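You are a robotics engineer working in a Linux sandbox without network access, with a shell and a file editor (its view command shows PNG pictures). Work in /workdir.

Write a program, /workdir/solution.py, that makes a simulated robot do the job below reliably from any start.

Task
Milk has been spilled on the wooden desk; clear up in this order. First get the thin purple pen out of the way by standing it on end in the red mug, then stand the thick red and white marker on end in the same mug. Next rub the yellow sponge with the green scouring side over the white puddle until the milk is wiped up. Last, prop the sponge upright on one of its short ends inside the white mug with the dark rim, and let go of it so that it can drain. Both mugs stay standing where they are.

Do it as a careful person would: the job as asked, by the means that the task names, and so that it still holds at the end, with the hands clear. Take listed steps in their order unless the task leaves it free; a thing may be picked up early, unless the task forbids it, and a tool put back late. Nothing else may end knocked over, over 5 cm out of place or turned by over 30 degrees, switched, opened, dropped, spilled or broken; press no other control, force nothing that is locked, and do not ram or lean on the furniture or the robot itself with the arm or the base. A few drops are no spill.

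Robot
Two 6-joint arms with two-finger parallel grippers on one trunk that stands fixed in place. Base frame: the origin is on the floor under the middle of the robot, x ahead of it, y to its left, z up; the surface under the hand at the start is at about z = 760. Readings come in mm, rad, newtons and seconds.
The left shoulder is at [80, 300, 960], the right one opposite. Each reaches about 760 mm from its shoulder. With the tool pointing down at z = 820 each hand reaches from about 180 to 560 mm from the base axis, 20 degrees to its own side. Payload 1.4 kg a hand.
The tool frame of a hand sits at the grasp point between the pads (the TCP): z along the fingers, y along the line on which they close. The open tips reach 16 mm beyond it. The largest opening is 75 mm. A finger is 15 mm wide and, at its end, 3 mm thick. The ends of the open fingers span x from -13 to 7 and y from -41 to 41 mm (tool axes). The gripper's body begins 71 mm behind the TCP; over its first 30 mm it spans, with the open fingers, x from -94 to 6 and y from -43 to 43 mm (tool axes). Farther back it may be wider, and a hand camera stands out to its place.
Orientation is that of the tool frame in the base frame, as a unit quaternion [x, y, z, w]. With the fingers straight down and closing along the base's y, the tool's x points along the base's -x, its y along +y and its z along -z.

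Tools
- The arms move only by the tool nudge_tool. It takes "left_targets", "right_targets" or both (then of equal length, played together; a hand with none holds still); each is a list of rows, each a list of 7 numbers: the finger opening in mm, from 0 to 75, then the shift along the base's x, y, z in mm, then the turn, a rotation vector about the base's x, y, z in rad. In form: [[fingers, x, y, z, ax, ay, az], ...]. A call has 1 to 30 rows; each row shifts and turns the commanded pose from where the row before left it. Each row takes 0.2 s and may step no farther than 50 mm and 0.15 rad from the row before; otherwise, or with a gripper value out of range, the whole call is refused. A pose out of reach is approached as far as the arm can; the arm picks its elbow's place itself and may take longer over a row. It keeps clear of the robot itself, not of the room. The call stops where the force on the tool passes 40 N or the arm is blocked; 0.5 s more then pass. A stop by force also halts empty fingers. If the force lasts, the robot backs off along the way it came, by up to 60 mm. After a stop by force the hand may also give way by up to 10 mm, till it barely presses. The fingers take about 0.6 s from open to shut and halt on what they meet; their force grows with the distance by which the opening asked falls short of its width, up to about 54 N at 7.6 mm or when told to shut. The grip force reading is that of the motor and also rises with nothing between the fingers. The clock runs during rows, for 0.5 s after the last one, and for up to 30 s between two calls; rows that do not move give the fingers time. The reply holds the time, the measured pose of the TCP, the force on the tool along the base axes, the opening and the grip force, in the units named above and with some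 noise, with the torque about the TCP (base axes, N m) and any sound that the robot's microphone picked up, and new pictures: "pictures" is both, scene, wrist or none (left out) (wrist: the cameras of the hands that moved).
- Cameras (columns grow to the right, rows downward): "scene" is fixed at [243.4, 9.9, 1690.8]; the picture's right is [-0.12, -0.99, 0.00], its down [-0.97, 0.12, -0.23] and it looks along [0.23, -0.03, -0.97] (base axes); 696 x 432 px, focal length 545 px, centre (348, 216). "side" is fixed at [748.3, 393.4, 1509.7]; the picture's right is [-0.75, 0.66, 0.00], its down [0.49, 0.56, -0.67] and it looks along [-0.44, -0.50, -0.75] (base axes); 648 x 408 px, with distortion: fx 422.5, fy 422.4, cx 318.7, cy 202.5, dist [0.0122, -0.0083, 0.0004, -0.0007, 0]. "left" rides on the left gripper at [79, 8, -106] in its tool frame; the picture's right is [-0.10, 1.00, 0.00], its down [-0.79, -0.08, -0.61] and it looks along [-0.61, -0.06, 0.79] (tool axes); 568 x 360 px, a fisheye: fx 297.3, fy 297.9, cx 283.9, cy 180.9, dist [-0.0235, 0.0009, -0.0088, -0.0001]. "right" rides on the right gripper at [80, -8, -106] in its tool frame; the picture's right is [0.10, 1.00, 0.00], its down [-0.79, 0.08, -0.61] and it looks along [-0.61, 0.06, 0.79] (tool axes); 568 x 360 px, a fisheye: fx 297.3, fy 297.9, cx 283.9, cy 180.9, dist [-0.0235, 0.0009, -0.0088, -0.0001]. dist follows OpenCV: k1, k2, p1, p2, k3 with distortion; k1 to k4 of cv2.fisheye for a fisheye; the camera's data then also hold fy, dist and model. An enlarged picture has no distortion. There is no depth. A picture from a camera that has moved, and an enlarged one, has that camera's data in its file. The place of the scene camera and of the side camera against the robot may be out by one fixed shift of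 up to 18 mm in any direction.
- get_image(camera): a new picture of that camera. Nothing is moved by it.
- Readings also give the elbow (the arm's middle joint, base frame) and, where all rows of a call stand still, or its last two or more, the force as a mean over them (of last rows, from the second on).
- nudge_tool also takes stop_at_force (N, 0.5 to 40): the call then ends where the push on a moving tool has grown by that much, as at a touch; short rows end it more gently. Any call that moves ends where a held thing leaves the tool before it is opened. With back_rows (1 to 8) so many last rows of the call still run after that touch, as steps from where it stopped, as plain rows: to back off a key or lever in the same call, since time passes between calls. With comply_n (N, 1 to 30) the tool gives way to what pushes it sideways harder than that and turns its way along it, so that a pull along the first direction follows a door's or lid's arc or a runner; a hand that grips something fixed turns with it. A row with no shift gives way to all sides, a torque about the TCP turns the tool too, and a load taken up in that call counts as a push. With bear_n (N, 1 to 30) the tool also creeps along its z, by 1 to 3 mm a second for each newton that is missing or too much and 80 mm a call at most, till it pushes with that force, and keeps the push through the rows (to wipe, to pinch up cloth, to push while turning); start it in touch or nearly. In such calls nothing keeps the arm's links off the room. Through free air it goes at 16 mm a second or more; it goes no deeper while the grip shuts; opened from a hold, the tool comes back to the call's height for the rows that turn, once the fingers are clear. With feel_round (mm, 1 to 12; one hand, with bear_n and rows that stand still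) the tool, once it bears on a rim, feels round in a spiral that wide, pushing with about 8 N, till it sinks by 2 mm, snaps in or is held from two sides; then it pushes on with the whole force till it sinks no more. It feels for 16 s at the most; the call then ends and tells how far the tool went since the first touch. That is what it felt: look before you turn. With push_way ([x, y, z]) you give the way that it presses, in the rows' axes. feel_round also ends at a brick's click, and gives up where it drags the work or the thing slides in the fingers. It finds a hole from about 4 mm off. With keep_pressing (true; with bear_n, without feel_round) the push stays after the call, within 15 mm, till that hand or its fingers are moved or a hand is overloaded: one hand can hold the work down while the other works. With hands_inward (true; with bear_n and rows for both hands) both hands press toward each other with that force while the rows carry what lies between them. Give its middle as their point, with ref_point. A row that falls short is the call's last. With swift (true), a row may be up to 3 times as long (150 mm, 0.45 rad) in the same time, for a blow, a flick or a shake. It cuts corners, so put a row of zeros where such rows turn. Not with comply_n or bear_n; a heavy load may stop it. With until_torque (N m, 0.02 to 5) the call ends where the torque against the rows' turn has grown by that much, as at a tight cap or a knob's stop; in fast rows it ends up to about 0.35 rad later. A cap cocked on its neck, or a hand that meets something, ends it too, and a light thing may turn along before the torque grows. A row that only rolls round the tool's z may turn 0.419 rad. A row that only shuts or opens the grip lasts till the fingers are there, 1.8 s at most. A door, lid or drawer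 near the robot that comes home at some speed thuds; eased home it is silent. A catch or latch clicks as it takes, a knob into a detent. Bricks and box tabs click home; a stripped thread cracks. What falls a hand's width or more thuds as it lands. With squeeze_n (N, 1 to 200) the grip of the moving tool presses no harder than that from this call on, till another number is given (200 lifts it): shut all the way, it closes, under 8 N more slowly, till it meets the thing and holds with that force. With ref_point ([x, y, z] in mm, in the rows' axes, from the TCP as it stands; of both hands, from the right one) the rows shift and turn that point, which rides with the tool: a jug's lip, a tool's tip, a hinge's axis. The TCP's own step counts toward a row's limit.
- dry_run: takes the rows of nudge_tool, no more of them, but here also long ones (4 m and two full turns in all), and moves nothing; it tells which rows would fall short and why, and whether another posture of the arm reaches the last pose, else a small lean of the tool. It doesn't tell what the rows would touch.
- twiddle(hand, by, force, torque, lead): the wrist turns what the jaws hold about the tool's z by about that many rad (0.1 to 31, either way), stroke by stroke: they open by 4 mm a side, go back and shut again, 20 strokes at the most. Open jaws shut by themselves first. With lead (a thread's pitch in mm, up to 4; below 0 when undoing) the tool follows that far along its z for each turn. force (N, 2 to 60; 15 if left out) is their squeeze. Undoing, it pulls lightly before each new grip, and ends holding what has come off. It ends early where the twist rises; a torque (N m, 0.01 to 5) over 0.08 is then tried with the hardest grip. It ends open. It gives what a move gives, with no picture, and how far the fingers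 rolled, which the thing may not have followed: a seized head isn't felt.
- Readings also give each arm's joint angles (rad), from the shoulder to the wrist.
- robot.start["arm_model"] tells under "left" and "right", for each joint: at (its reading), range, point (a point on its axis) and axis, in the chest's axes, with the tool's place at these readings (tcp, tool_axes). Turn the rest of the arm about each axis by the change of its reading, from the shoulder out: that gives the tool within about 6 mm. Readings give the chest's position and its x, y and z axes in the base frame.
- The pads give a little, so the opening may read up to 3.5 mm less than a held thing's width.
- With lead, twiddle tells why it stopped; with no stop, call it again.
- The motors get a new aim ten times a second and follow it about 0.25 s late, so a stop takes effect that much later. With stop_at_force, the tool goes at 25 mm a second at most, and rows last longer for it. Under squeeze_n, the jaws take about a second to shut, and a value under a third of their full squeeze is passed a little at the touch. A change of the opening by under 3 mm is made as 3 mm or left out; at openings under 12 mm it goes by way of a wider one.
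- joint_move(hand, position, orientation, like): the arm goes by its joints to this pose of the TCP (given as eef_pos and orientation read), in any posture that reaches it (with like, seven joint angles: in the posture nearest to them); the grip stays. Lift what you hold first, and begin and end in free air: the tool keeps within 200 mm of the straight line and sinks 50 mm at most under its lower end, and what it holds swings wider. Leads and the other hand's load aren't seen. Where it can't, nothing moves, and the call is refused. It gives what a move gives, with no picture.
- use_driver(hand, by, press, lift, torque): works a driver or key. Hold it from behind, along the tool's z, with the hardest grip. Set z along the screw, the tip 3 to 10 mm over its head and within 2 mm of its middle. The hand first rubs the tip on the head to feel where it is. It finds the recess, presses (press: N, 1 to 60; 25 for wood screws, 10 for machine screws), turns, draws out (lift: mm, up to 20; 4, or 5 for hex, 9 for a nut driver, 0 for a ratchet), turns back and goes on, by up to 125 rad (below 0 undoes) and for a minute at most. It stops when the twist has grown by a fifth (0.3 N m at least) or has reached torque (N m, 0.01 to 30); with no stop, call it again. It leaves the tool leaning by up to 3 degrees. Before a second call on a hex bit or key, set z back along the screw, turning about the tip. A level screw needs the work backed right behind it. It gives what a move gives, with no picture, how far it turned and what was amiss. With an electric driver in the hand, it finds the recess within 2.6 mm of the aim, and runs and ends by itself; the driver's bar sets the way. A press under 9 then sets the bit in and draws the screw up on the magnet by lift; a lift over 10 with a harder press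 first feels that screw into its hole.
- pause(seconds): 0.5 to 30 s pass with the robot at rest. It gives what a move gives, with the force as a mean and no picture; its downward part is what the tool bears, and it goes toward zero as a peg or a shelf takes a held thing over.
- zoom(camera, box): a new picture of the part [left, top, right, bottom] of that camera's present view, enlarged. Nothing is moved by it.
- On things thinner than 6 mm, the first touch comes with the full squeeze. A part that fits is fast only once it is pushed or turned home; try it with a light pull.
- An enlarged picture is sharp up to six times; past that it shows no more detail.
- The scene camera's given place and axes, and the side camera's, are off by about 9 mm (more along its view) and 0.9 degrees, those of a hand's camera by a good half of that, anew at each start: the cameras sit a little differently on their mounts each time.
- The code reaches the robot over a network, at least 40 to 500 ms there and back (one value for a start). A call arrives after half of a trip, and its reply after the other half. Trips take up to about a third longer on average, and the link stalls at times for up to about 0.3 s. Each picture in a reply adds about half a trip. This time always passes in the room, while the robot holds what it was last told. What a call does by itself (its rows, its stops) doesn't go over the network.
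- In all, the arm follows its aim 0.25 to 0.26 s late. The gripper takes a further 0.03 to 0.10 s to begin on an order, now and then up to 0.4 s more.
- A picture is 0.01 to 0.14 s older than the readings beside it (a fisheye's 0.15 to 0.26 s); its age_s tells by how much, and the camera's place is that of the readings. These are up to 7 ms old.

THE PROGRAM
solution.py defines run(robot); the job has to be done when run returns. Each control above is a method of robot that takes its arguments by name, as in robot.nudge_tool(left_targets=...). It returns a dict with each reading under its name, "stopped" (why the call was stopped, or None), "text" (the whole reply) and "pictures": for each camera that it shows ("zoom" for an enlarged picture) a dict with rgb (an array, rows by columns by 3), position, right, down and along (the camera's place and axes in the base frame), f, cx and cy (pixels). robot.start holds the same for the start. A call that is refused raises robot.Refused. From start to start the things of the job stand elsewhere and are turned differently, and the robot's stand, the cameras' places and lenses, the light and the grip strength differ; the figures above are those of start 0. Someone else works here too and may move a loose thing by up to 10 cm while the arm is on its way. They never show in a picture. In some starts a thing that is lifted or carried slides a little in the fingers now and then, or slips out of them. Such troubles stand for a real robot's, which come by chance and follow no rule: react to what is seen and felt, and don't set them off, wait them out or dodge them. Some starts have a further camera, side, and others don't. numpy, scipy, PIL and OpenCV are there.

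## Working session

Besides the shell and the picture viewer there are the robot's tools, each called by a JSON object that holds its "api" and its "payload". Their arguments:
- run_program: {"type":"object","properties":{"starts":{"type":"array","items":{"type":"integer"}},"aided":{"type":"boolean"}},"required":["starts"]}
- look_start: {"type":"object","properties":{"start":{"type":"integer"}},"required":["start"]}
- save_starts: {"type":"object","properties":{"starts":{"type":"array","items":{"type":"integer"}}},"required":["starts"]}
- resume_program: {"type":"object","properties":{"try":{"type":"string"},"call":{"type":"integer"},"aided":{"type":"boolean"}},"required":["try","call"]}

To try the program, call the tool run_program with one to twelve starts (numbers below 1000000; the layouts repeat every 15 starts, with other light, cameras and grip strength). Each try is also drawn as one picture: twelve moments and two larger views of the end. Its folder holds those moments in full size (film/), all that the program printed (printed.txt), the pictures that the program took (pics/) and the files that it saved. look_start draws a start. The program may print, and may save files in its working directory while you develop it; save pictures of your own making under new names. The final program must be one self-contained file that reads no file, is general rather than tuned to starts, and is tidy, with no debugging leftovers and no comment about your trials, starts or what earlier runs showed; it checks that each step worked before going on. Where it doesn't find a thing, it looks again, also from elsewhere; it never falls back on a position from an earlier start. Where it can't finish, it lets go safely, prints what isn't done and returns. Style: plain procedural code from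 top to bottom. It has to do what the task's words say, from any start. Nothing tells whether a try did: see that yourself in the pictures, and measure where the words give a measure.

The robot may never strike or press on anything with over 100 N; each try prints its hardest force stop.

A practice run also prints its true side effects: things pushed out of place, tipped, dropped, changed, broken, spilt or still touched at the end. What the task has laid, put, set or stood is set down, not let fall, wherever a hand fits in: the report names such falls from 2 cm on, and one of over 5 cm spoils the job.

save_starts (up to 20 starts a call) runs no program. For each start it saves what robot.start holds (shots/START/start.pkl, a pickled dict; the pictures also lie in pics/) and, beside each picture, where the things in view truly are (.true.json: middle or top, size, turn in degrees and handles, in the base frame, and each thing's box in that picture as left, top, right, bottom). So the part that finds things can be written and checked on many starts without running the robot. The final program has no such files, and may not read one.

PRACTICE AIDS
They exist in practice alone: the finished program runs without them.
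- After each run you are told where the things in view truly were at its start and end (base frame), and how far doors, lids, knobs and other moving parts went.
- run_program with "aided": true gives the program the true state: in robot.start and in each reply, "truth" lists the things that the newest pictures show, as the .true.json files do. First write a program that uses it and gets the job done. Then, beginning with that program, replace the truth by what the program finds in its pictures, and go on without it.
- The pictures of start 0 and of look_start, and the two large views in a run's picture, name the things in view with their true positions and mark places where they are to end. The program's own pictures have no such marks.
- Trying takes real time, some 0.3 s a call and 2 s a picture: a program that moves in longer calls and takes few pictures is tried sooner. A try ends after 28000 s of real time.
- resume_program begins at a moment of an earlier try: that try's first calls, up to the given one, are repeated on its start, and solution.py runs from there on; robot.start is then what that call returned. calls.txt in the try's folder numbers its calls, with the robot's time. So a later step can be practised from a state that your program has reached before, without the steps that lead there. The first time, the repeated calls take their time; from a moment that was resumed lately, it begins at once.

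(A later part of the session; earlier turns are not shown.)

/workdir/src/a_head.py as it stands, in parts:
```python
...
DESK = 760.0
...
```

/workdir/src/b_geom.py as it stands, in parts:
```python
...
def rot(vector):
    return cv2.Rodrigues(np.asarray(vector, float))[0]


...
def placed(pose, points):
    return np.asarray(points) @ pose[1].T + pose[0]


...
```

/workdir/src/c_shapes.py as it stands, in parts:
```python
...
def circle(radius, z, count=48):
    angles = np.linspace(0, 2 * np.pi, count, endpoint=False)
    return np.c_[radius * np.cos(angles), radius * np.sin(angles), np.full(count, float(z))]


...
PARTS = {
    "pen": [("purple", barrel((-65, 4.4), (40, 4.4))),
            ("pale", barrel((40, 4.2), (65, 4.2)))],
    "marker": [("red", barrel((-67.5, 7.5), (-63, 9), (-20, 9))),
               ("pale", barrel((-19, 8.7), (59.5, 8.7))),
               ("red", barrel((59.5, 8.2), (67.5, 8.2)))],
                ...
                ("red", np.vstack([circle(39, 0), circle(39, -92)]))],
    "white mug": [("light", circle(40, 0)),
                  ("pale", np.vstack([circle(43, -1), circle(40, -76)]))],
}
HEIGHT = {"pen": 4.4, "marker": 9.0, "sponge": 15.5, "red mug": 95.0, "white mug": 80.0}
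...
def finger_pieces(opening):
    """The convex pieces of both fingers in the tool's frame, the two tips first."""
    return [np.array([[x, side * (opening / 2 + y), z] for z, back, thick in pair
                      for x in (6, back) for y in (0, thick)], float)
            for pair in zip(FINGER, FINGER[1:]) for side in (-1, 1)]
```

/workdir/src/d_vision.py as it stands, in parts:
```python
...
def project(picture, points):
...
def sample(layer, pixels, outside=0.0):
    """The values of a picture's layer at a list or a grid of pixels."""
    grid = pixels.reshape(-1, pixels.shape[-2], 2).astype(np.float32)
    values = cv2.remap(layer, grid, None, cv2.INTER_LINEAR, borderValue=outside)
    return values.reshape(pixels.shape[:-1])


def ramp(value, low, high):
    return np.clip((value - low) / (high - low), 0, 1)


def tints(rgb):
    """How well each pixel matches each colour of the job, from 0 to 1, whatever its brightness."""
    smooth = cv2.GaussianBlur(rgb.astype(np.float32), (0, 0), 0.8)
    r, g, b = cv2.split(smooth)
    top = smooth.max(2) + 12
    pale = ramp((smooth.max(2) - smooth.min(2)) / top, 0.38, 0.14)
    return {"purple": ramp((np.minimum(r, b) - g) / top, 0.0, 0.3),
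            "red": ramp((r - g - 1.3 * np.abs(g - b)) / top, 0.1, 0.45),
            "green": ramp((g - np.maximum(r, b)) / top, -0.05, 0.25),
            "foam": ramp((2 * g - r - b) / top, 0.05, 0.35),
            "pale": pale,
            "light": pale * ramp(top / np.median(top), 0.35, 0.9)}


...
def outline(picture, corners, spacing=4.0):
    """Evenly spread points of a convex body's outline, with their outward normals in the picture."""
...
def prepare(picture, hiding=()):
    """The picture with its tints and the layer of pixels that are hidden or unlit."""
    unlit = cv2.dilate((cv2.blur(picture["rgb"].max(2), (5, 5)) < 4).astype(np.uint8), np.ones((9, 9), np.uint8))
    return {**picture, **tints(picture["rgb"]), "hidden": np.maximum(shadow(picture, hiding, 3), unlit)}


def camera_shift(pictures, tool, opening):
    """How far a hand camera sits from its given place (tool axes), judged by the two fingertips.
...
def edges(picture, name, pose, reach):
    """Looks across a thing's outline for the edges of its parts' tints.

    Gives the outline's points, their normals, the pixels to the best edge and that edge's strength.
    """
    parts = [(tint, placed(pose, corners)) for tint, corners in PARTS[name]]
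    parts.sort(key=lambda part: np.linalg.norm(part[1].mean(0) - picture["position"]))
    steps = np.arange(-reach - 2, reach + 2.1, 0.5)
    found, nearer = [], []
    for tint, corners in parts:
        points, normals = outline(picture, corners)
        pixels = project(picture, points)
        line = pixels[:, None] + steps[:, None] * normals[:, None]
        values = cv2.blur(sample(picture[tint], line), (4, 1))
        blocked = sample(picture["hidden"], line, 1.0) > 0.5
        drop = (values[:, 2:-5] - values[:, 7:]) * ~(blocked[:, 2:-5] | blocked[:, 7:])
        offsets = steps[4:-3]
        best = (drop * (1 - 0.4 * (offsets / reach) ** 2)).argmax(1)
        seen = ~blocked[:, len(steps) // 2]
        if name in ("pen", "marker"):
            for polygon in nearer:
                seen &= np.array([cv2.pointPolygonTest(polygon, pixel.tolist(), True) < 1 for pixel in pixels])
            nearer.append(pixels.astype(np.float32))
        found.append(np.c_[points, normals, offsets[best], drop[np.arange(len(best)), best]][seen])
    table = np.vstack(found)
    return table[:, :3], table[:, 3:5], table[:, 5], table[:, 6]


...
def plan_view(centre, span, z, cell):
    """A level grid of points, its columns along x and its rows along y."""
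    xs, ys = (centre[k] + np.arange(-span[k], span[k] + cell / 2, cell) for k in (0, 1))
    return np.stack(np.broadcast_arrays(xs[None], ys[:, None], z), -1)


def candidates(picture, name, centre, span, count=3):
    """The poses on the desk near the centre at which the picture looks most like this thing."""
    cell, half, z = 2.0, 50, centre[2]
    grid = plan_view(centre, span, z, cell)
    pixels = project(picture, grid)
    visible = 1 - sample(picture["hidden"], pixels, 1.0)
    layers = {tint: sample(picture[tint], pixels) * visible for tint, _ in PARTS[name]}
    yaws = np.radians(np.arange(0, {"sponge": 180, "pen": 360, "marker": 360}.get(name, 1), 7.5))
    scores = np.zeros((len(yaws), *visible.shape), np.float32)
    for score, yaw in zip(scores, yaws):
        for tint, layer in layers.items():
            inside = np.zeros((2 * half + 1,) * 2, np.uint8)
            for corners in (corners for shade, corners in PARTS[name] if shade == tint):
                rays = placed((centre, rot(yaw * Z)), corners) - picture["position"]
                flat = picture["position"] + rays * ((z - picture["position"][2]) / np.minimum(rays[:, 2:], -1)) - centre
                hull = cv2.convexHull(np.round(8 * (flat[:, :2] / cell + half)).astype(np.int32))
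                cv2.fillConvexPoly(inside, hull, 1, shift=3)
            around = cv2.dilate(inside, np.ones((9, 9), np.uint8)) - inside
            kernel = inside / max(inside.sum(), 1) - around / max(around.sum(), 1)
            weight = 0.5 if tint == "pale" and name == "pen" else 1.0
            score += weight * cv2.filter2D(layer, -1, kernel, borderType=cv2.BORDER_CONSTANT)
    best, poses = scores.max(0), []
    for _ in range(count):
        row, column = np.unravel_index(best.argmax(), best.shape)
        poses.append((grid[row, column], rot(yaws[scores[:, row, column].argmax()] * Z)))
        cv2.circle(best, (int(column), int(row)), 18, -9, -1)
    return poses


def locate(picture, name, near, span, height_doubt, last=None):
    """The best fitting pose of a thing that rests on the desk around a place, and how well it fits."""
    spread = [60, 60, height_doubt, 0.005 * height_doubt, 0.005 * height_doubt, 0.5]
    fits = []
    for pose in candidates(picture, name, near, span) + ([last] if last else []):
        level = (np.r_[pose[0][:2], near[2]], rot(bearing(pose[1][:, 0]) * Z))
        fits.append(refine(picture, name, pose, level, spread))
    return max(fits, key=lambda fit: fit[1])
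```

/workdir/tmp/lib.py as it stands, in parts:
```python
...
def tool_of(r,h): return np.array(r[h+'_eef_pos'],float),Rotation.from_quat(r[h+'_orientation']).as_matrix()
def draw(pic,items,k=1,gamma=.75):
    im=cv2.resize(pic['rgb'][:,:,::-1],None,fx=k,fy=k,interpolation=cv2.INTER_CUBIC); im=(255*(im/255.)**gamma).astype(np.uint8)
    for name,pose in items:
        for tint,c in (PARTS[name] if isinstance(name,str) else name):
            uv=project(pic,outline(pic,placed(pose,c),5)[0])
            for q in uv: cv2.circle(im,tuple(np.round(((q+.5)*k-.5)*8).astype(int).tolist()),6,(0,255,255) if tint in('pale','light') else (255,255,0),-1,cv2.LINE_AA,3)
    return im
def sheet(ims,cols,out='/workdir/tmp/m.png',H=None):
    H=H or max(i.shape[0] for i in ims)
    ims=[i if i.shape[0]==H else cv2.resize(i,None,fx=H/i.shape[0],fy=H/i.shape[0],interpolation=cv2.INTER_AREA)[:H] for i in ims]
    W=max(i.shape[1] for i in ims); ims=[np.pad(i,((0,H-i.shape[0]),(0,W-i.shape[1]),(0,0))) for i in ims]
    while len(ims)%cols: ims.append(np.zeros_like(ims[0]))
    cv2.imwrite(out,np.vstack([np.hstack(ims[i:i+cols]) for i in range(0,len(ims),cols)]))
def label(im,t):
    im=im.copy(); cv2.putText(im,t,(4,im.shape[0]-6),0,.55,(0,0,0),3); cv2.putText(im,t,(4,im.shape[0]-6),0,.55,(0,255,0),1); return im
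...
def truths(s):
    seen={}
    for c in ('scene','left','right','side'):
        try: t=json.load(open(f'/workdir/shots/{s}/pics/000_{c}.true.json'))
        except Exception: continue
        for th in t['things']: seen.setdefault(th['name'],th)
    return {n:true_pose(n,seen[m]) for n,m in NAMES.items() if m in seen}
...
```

View /workdir/tmp/m.png

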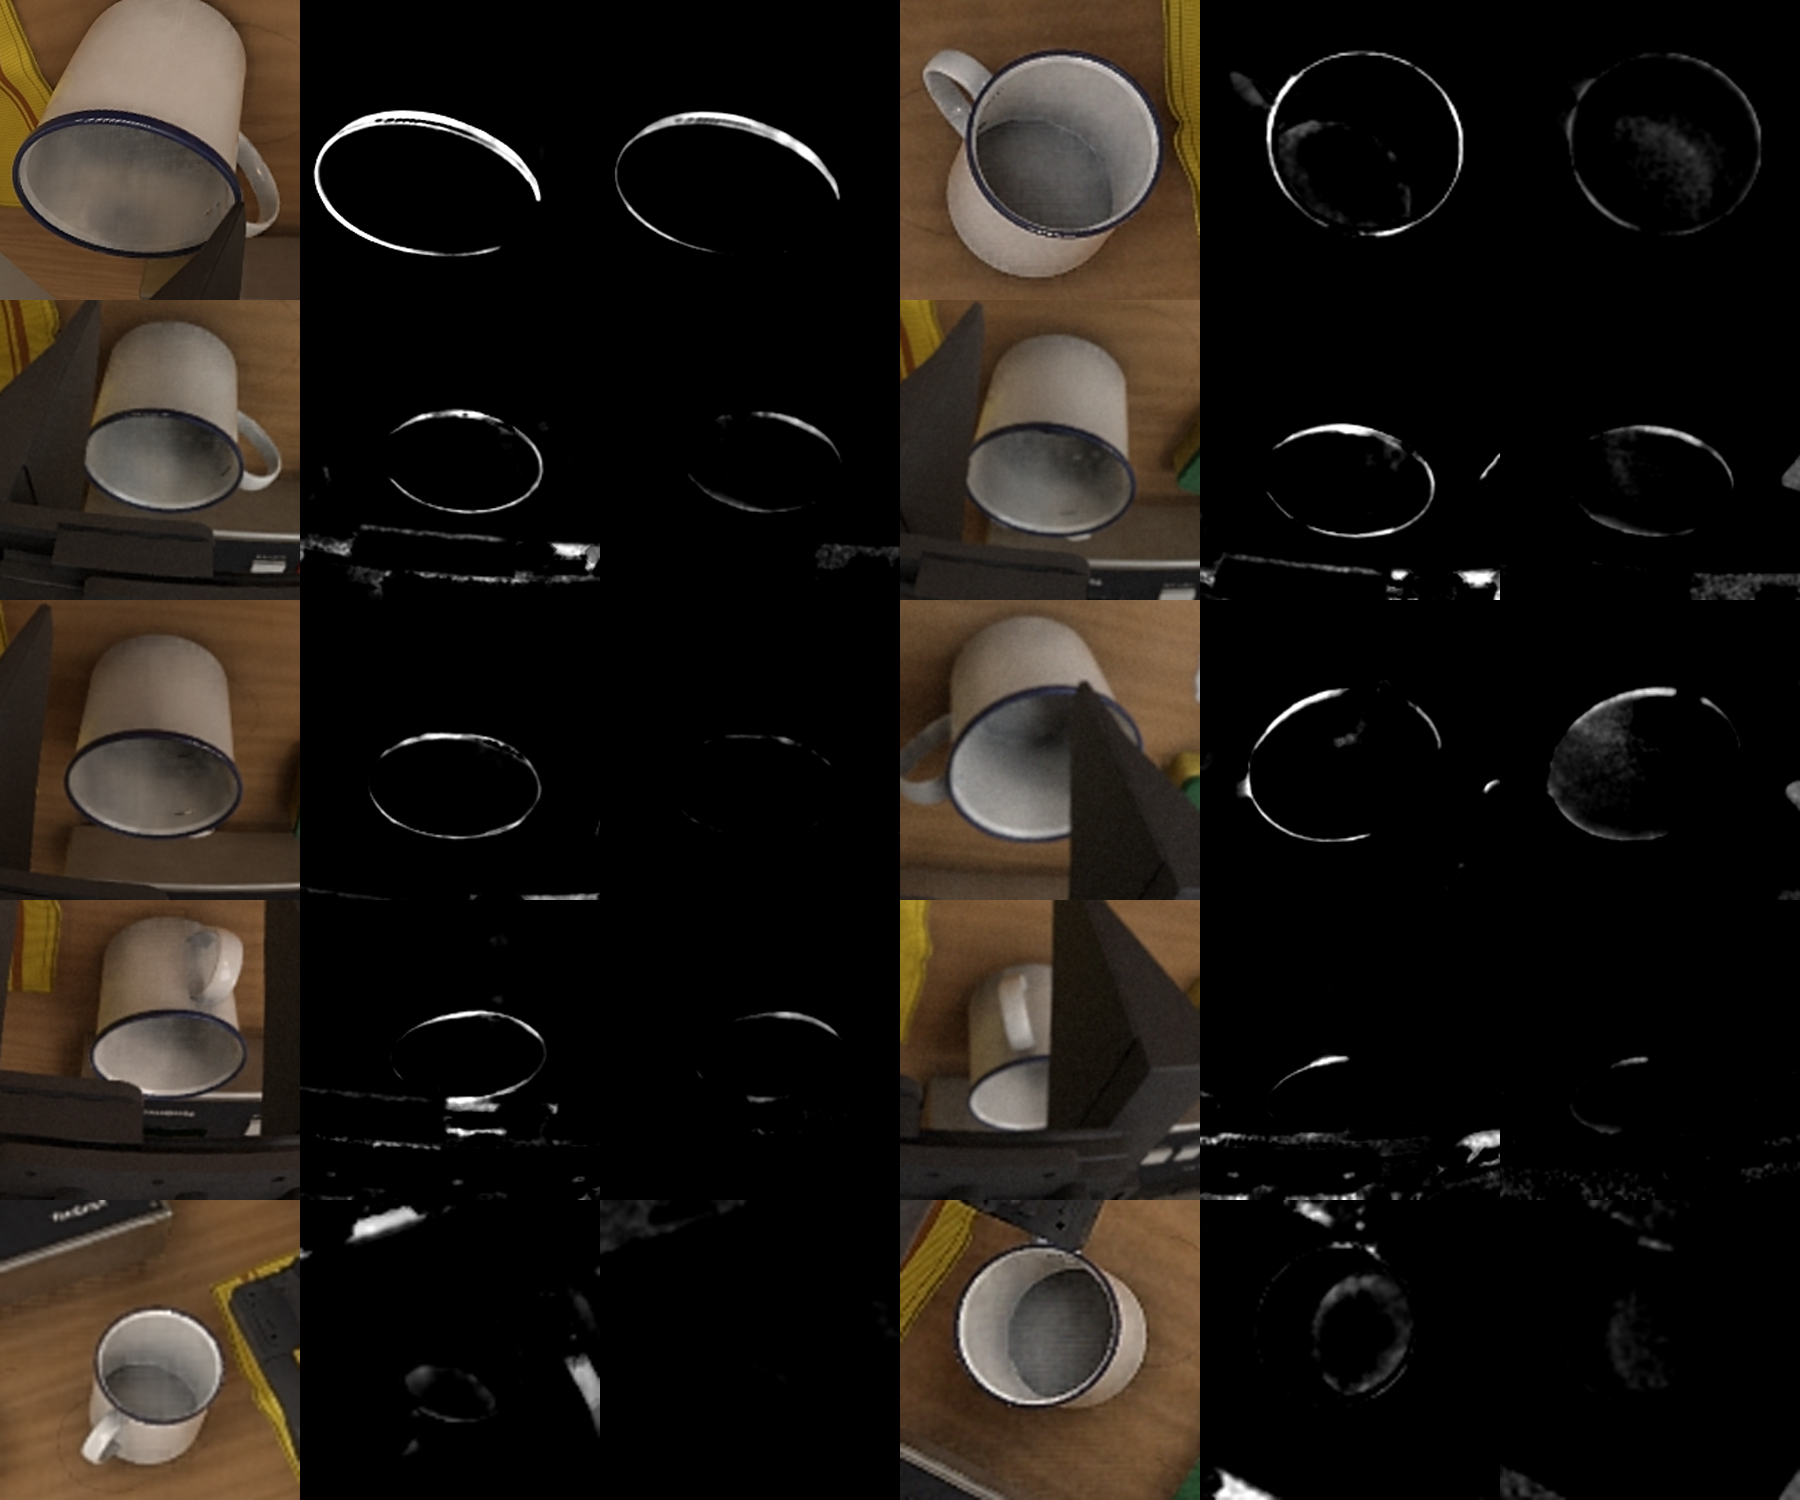

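```bash
cd /workdir; python3 - <<'E'
s=open('src/d_vision.py').read()
s=s.replace('''    pale = ramp((smooth.max(2) - smooth.min(2)) / top, 0.38, 0.14)
''','''    filled = cv2.morphologyEx(r, cv2.MORPH_CLOSE, cv2.getStructuringElement(cv2.MORPH_ELLIPSE, (11, 11)))
''').replace('''            "pale": pale,
            "light": pale * ramp(top / np.median(top), 0.35, 0.9)}''','''            "pale": ramp((smooth.max(2) - smooth.min(2)) / top, 0.52, 0.1),
            "rim": ramp((filled - r) / (filled + 12), 0.04, 0.5)}''')
s=s.replace('''        offsets = steps[4:-3]
''','''        if tint == "rim":
            drop = (values[:, 4:-3] + values[:, 5:-2]) / 2 * ~(blocked[:, 2:-5] | blocked[:, 7:])
        offsets = steps[4:-3]
''')
s=s.replace('''                cv2.fillConvexPoly(inside, hull, 1, shift=3)
''','''                if tint == "rim":
                    cv2.polylines(inside, [hull], True, 1, 2, shift=3)
                else:
                    cv2.fillConvexPoly(inside, hull, 1, shift=3)
''').replace("def candidates(picture, name, centre, span, count=3):","def candidates(picture, name, centre, span):").replace("    for _ in range(count):\n        row","    for _ in range(6 if \"mug\" in name else 3):\n        row")
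open('src/d_vision.py','w').write(s)
s=open('src/c_shapes.py').read()
s=s.replace('''[("light", circle(40, 0)),
                  ("pale", np.vstack([circle(43, -1), circle(40, -76)]))],''','''[("rim", circle(41.3, -1.5)),
                  ("pale", np.vstack([circle(43, -1.5), circle(41, -74), circle(36, -80)]))],''')
open('src/c_shapes.py','w').write(s)
E
cat > tmp/t_scene.py <<'E'
from lib import *
import time
ims=[]
for s in range(20):
    d=pickle.load(open(f'shots/{s}/start.pkl','rb')); T=truths(s); t0=time.time()
    p=prepare(d['pictures']['scene']); items=[]; line=''
    for n in PARTS:
        pose,q=locate(p,n,np.array([500,0,DESK+HEIGHT[n]]),(200,450),1); items.append((n,pose))
        e=pose[0][:2]-T[n][0][:2] if n in T else np.zeros(2)*np.nan
        line+=f'{n} {q:.2f} {str(e):16s}'
    print(s,line,round(time.time()-t0,1))
    h='right'; tl=tool_of(d,h); p=d['pictures'][h]; p=prepare({**p,'position':p['position']+tl[1]@camera_shift([p],tl,75)},[placed(tl,c) for c in finger_pieces(75)])
    pose,q=locate(p,'white mug',T['white mug'][0],(100,100),8); u,v=project(p,T['white mug'][0]).astype(int)
    ims.append(label(draw(p,[('white mug',pose)],2)[max(0,2*v-200):2*v+120,2*u-170:2*u+170],f"{s} {q:.2f} {pose[0]-T['white mug'][0]}"))
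sheet(ims,5)
E
python3 tmp/t_scene.py
```

```text
0 pen 0.88 [26.3 -0.8]     marker 0.86 [23.7  1.9]     sponge 0.93 [26.1 -4.4]     red mug 0.59 [27.6  0.9]     white mug 0.64 [24.7 -9. ]      1.2
1 pen 0.85 [7.  4.9]       marker 0.89 [1.5 5.8]       sponge 0.91 [9.7 3.4]       red mug 0.63 [7.4 4.3]       white mug 0.53 [13.5  4.5]      1.2
2 pen 0.87 [1.7 7.3]       marker 0.90 [ 3.7 11.6]     sponge 0.93 [3.3 4.8]       red mug 0.59 [4.  4.9]       white mug 0.39 [ 59.7 318.2]    1.2
3 pen 0.86 [-7.6  2.4]     marker 0.88 [-9.8  5.5]     sponge 0.92 [-6.3 -0.2]     red mug 0.67 [-4.4  3.6]     white mug 0.68 [-7.6 -2.5]      1.2
4 pen 0.87 [11.7 14.2]     marker 0.85 [ 8.  19.7]     sponge 0.93 [15.2 12.9]     red mug 0.60 [13.7 14.2]     white mug 0.67 [16.7  9.3]      1.2
5 pen 0.86 [-1.1 -9.7]     marker 0.89 [ -3.9 -10.3]   sponge 0.92 [-0.6 -9.8]     red mug 0.68 [ -0.  -10.5]   white mug 0.79 [  0.4 -10.6]    1.1
6 pen 0.88 [-5.7 -9.1]     marker 0.90 [-4.8 -5.8]     sponge 0.94 [ -6.  -13.1]   red mug 0.47 [-1.8 -9.3]     white mug 0.66 [ -8.3 -17.7]    1.1
7 pen 0.86 [-3.2  2.9]     marker 0.86 [-6.   4.4]     sponge 0.93 [-3.5  1.1]     red mug 0.66 [-3.8  3.2]     white mug 0.50 [-3.8 -0.8]      1.2
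8 pen 0.85 [-18.1  20.6]   marker 0.88 [-23.3  23.2]   sponge 0.91 [-15.8  19.1]   red mug 0.64 [-15.7  20.5]   white mug 0.36 [ 67.9 352.8]    1.2
9 pen 0.88 [10.   0.2]     marker 0.91 [ 9.2 -2.4]     sponge 0.93 [ 9.4 -0.9]     red mug 0.69 [11.3 -0.6]     white mug 0.66 [ 8.8 -0.8]      1.2
10 pen 0.86 [ 2.4 -2.9]     marker 0.85 [5.9 0.6]       sponge 0.92 [ 1.4 -5.3]     red mug 0.62 [ 6.2 -3.8]     white mug 0.65 [-2.3 -5.4]      1.1
11 pen 0.86 [24.7 10.7]     marker 0.89 [20.2 10.2]     sponge 0.92 [25.4  8.1]     red mug 0.63 [24.2 10.5]     white mug 0.28 [139.7 197.9]    1.0
12 pen 0.87 [-0.6 -1.8]     marker 0.90 [ 3.7 -6.6]     sponge 0.93 [-3.  -1.6]     red mug 0.69 [ 2.7 -5.1]     white mug 0.81 [-1.5  0.3]      1.2
13 pen 0.87 [-14.7  -6.3]   marker 0.84 [-22.1   0. ]   sponge 0.93 [-12.3  -7.7]   red mug 0.28 [-117.8 -165.7] white mug 0.62 [ -8.7 -17.7]    1.3
14 pen 0.88 [  5.1 -20.4]   marker 0.90 [  6.4 -22. ]   sponge 0.93 [  4.6 -20.1]   red mug 0.75 [  6.9 -20.5]   white mug 0.66 [  6.7 -19.6]    1.2
15 pen 0.87 [-7.7  0.1]     marker 0.89 [-6.3  1.3]     sponge 0.93 [-6.7 -2.6]     red mug 0.45 [-3.  0.]       white mug 0.70 [-7. -3.]        1.2
16 pen 0.84 [  9.1 -25.7]   marker 0.88 [  6.2 -26.2]   sponge 0.90 [ 11.  -27.1]   red mug 0.63 [ 10.6 -25.3]   white mug 0.34 [155.9 -31.9]    1.2
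17 pen 0.88 [-3.3 -9.7]     marker 0.90 [-2.8 -3.6]     sponge 0.93 [ -1.9 -13.2]   red mug 0.55 [-0.8 -9.4]     white mug 0.54 [  0.5 -16.2]    1.1
18 pen 0.86 [  6.7 -20.9]   marker 0.86 [  2.9 -12.9]   sponge 0.92 [  7.1 -27.7]   red mug 0.61 [ 10.1 -18.6]   white mug 0.56 [  3.  -34.6]    1.2
19 pen 0.87 [-12.1 -18.3]   marker 0.90 [-12.4 -14.3]   sponge 0.93 [ -9.3 -21.9]   red mug 0.64 [ -7.7 -17.2]   white mug 0.34 [ 57.6 309.4]    1.2
```

View /workdir/tmp/m.png

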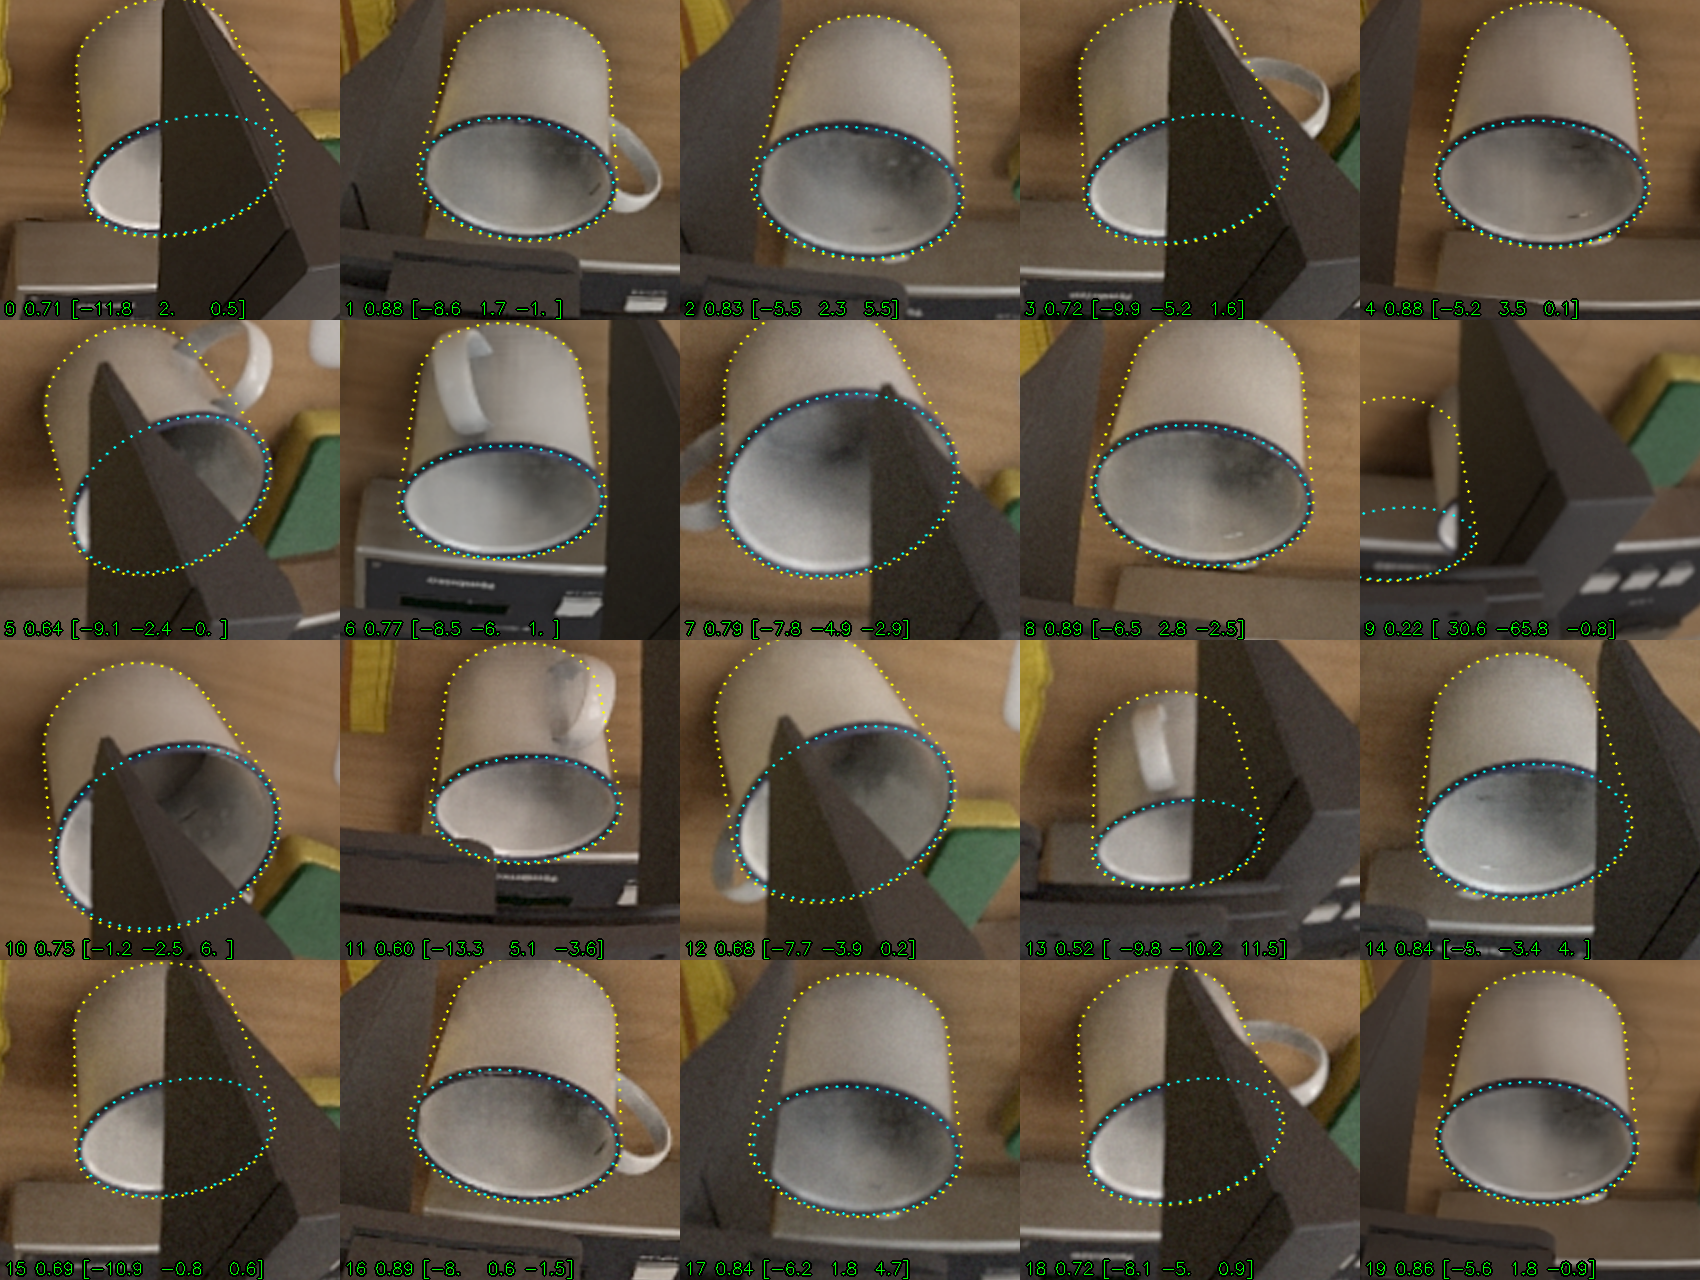

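```bash
cd /workdir; sed -i 's/circle(43, -1.5), circle(41, -74)/circle(42, -1.5), circle(40.5, -74)/' src/c_shapes.py; cat > tmp/q.py <<'E'
from lib import *
ims=[]
for s in (13,15,6):
    d=pickle.load(open(f'shots/{s}/start.pkl','rb')); T=truths(s); p=prepare(d['pictures']['scene']); n='red mug'
    print([(c[0][:2]-T[n][0][:2]).round().tolist() for c in candidates(p,n,np.array([500,0,855.]),(200,450))])
    u,v=project(p,T[n][0]).astype(int)
    for im in (p['rgb'][:,:,::-1],np.dstack([p['red']*255]*3).astype(np.uint8),np.dstack([p['pale']*255]*3).astype(np.uint8)):
        ims.append(cv2.resize(im[max(0,v-90):v+90,u-90:u+90],(450,450),interpolation=cv2.INTER_CUBIC))
sheet(ims,3)
E
python3 tmp/q.py
```

```text
[[-118.0, -164.0], [-84.0, -442.0], [-0.0, -314.0], [-244.0, -196.0], [98.0, -2.0], [96.0, -266.0]]
[[-88.0, -160.0], [44.0, 126.0], [-46.0, -336.0], [-2.0, -0.0], [120.0, -340.0], [118.0, -28.0]]
[[-113.0, -186.0], [-195.0, 356.0], [1.0, -348.0], [-1.0, -10.0], [-193.0, -502.0], [-25.0, -478.0]]
```

View /workdir/tmp/m.png

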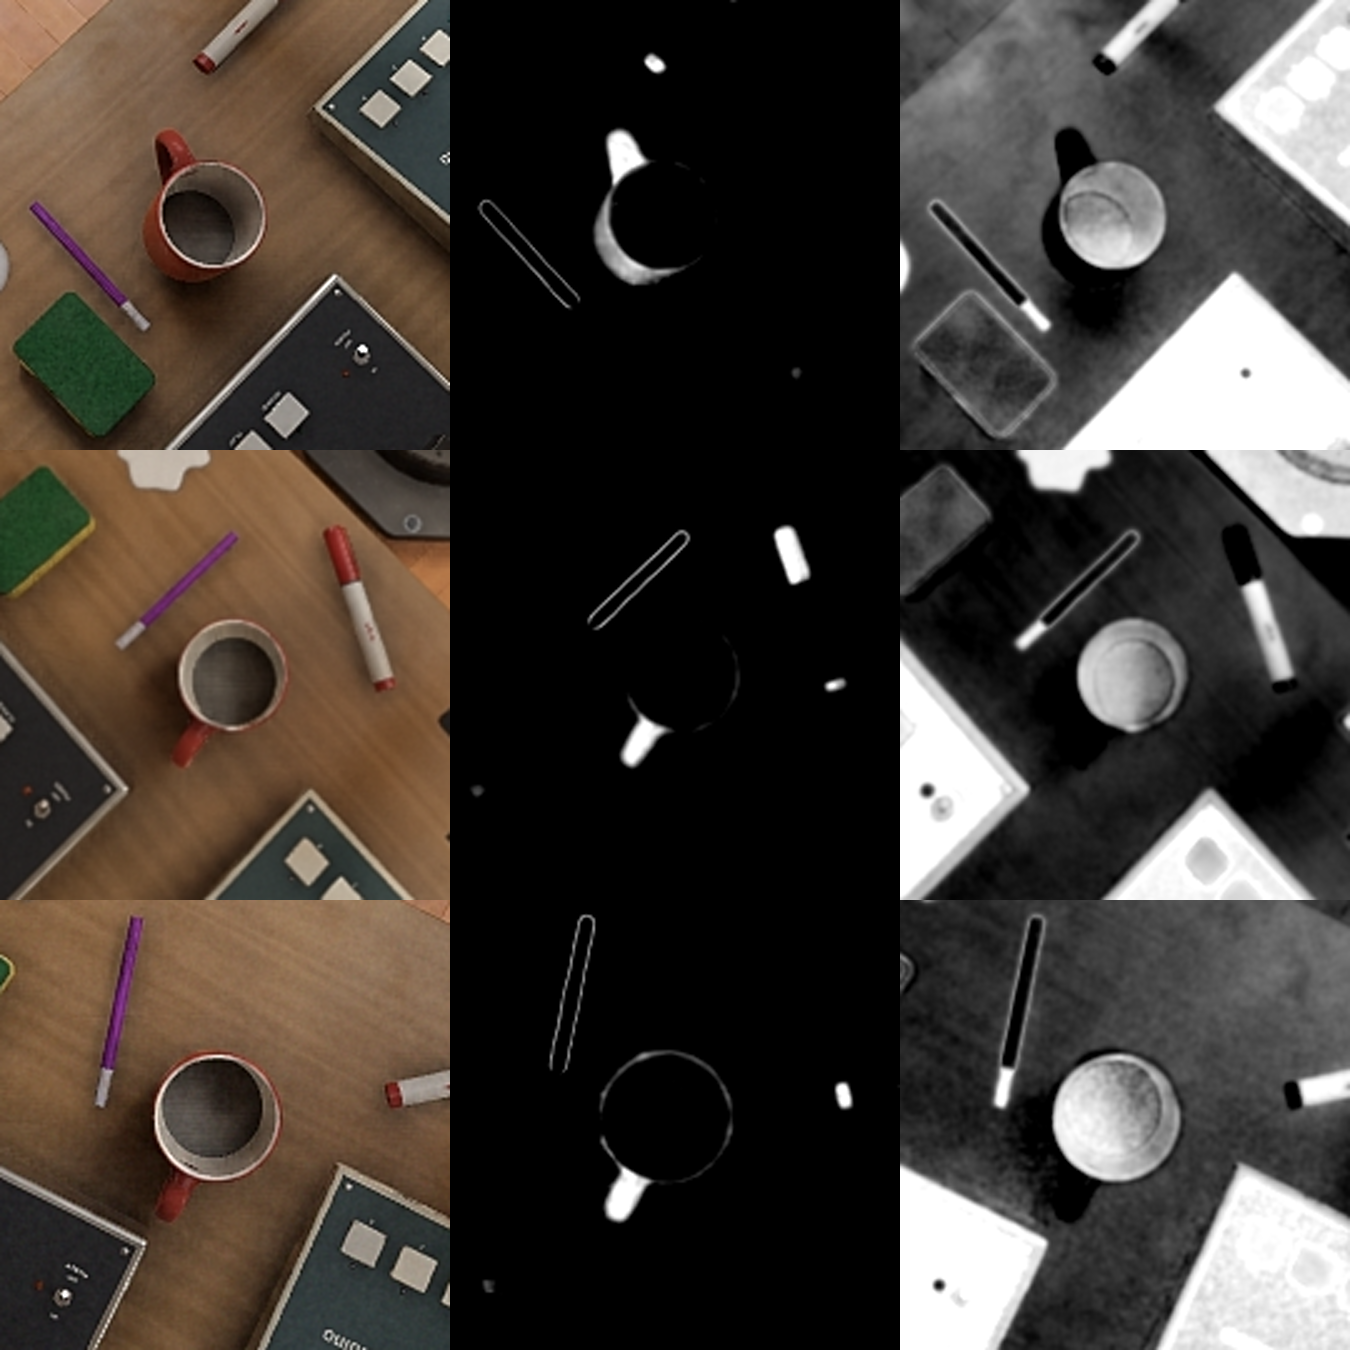

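```bash
cd /workdir; python3 - <<'E'
s=open('src/d_vision.py').read()
a=s.index('def candidates'); b=s.index('def locate')
s=s[:a]+'''def slopes_of(layer):
    smooth = cv2.GaussianBlur(layer.astype(np.float32), (0, 0), 1.2)
    return np.array(np.gradient(smooth))


def candidates(picture, name, centre, span):
    """The poses at the centre's height at which the picture's edges best follow this thing's outline."""
    cell, half, eye = 2.0, 50, picture["position"]
    grid = plan_view(centre, span, centre[2], cell)
    pixels = project(picture, grid)
    visible = cv2.erode(1 - sample(picture["hidden"], pixels, 1.0), np.ones((3, 3), np.uint8))
    fields = {}
    for tint, _ in PARTS[name]:
        layer = sample(picture[tint], pixels)
        field = cv2.GaussianBlur(layer, (0, 0), 1.2)[None] / 3 if tint == "rim" else slopes_of(layer)
        fields[tint] = visible * field / (np.linalg.norm(field, axis=0) + 0.04)
    yaws = np.radians(np.arange(0, {"sponge": 180, "pen": 360, "marker": 360}.get(name, 1), 7.5))
    scores = np.zeros((len(yaws), *visible.shape), np.float32)
    for score, yaw in zip(scores, yaws):
        for tint, field in fields.items():
            inside = np.zeros((2 * half + 1,) * 2, np.uint8)
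            for corners in (corners for shade, corners in PARTS[name] if shade == tint):
                rays = placed((centre, rot(yaw * Z)), corners) - eye
                flat = eye + rays * (centre[2] - eye[2]) / np.minimum(rays[:, 2:], -1) - centre
                hull = cv2.convexHull(np.round(8 * (flat[:, :2] / cell + half)).astype(np.int32))
                cv2.fillConvexPoly(inside, hull, 1, shift=3)
            kernels = slopes_of(inside)
            if tint == "rim":
                kernels = np.linalg.norm(kernels, axis=0)[None]
            for layer, kernel in zip(field, kernels):
                score += cv2.filter2D(layer, -1, kernel, borderType=cv2.BORDER_CONSTANT)
    best, poses = scores.max(0), []
    for _ in range(4):
        row, column = np.unravel_index(best.argmax(), best.shape)
        poses.append((grid[row, column], rot(yaws[scores[:, row, column].argmax()] * Z)))
        cv2.circle(best, (int(column), int(row)), 15, -9, -1)
    return poses


'''+s[b:]
s=s.replace("/ top, 0.1, 0.45),","/ top, 0.0, 0.42),")
open('src/d_vision.py','w').write(s)
E
python3 tmp/t_scene.py; python3 tmp/q.py
```

```text
0 pen 0.88 [26.3 -0.8]     marker 0.87 [23.8  2. ]     sponge 0.93 [26.1 -4.4]     red mug 0.70 [27.4  1.1]     white mug 0.63 [25.  -9.7]      2.2
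1 pen 0.85 [7.  4.9]       marker 0.89 [1.3 6.1]       sponge 0.91 [9.7 3.4]       red mug 0.66 [7.1 4.9]       white mug 0.51 [13.7  4. ]      2.1
2 pen 0.87 [1.7 7.3]       marker 0.90 [ 3.3 11.6]     sponge 0.93 [3.3 4.8]       red mug 0.61 [4.5 5.3]       white mug 0.57 [4.7 5.4]        2.3
3 pen 0.86 [-7.6  2.4]     marker 0.88 [-10.1   5.4]   sponge 0.92 [-6.3 -0.2]     red mug 0.69 [-4.9  3.6]     white mug 0.62 [-7.3 -3.6]      2.2
4 pen 0.87 [11.7 14.2]     marker 0.86 [ 8.  19.7]     sponge 0.93 [15.2 12.8]     red mug 0.59 [13.1 15. ]     white mug 0.61 [16.2  8.6]      2.2
5 pen 0.86 [-1.1 -9.7]     marker 0.89 [ -3.8 -10.1]   sponge 0.92 [-0.6 -9.8]     red mug 0.72 [ -0.4 -10.4]   white mug 0.77 [  1.1 -11. ]    2.3
6 pen 0.88 [-5.7 -9.1]     marker 0.90 [-4.6 -6.1]     sponge 0.94 [ -6.  -13.1]   red mug 0.60 [-2.9 -7.9]     white mug 0.67 [ -8.1 -18.5]    2.3
7 pen 0.86 [-3.1  3. ]     marker 0.87 [-6.   4.4]     sponge 0.93 [-3.5  1.1]     red mug 0.67 [-4.1  3.1]     white mug 0.46 [-2.9 -0.4]      2.2
8 pen 0.85 [-18.1  20.6]   marker 0.88 [-23.2  23.3]   sponge 0.91 [-15.8  19.1]   red mug 0.65 [-16.4  20.7]   white mug 0.43 [-10.   16.4]    2.2
9 pen 0.88 [10.   0.2]     marker 0.91 [ 9.4 -2.4]     sponge 0.93 [ 9.4 -0.9]     red mug 0.70 [10.9 -0.6]     white mug 0.58 [ 9.6 -1.3]      2.3
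10 pen 0.86 [ 2.4 -2.9]     marker 0.88 [6.1 0.6]       sponge 0.92 [ 1.4 -5.3]     red mug 0.63 [ 5.6 -4.2]     white mug 0.56 [-1.9 -6.7]      2.1
11 pen 0.86 [24.7 10.7]     marker 0.89 [20.  10.1]     sponge 0.92 [25.4  8. ]     red mug 0.64 [23.8 10.8]     white mug 0.52 [26.5  7.2]      2.2
12 pen 0.87 [-0.6 -1.8]     marker 0.90 [ 3.5 -6.5]     sponge 0.93 [-3.1 -1.5]     red mug 0.73 [ 2.5 -5.2]     white mug 0.81 [-1.   0.1]      2.2
13 pen 0.87 [-14.7  -6.3]   marker 0.84 [-22.1  -0.2]   sponge 0.93 [-12.3  -7.7]   red mug 0.51 [-14.1  -3.8]   white mug 0.55 [ -7.  -17.9]    2.2
14 pen 0.88 [  5.2 -20.4]   marker 0.90 [  6.3 -22. ]   sponge 0.93 [  4.6 -20.1]   red mug 0.80 [  6.7 -20.6]   white mug 0.61 [  7.2 -19.5]    2.1
15 pen 0.87 [-7.7  0.1]     marker 0.89 [-6.4  1.5]     sponge 0.93 [-6.7 -2.6]     red mug 0.50 [-3.6  1.1]     white mug 0.66 [-6.9 -4. ]      1.9
16 pen 0.84 [  9.1 -25.7]   marker 0.88 [  6.2 -26.4]   sponge 0.90 [ 11.  -27.1]   red mug 0.66 [  9.8 -24.8]   white mug 0.43 [ 15.2 -27.8]    2.1
17 pen 0.88 [-3.3 -9.7]     marker 0.90 [-3.4 -3.6]     sponge 0.93 [ -1.9 -13.2]   red mug 0.55 [ 0.2 -9.2]     white mug 0.54 [  0.8 -16.8]    2.1
18 pen 0.86 [  6.7 -20.9]   marker 0.85 [  2.4 -13.1]   sponge 0.92 [  7.1 -27.7]   red mug 0.58 [  9.6 -18.8]   white mug 0.44 [  3.4 -35.5]    2.1
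19 pen 0.87 [-12.1 -18.3]   marker 0.90 [-12.5 -14.1]   sponge 0.93 [ -9.3 -21.9]   red mug 0.64 [ -8.5 -17.4]   white mug 0.46 [ -6.1 -23.3]    2.1
[[-14.0, -2.0], [-118.0, -166.0], [-94.0, -444.0], [-2.0, -298.0]]
[[-6.0, -0.0], [-88.0, -160.0], [-46.0, -336.0], [-76.0, 228.0]]
[[-113.0, -186.0], [-3.0, -8.0], [3.0, -344.0], [-127.0, -418.0]]
```

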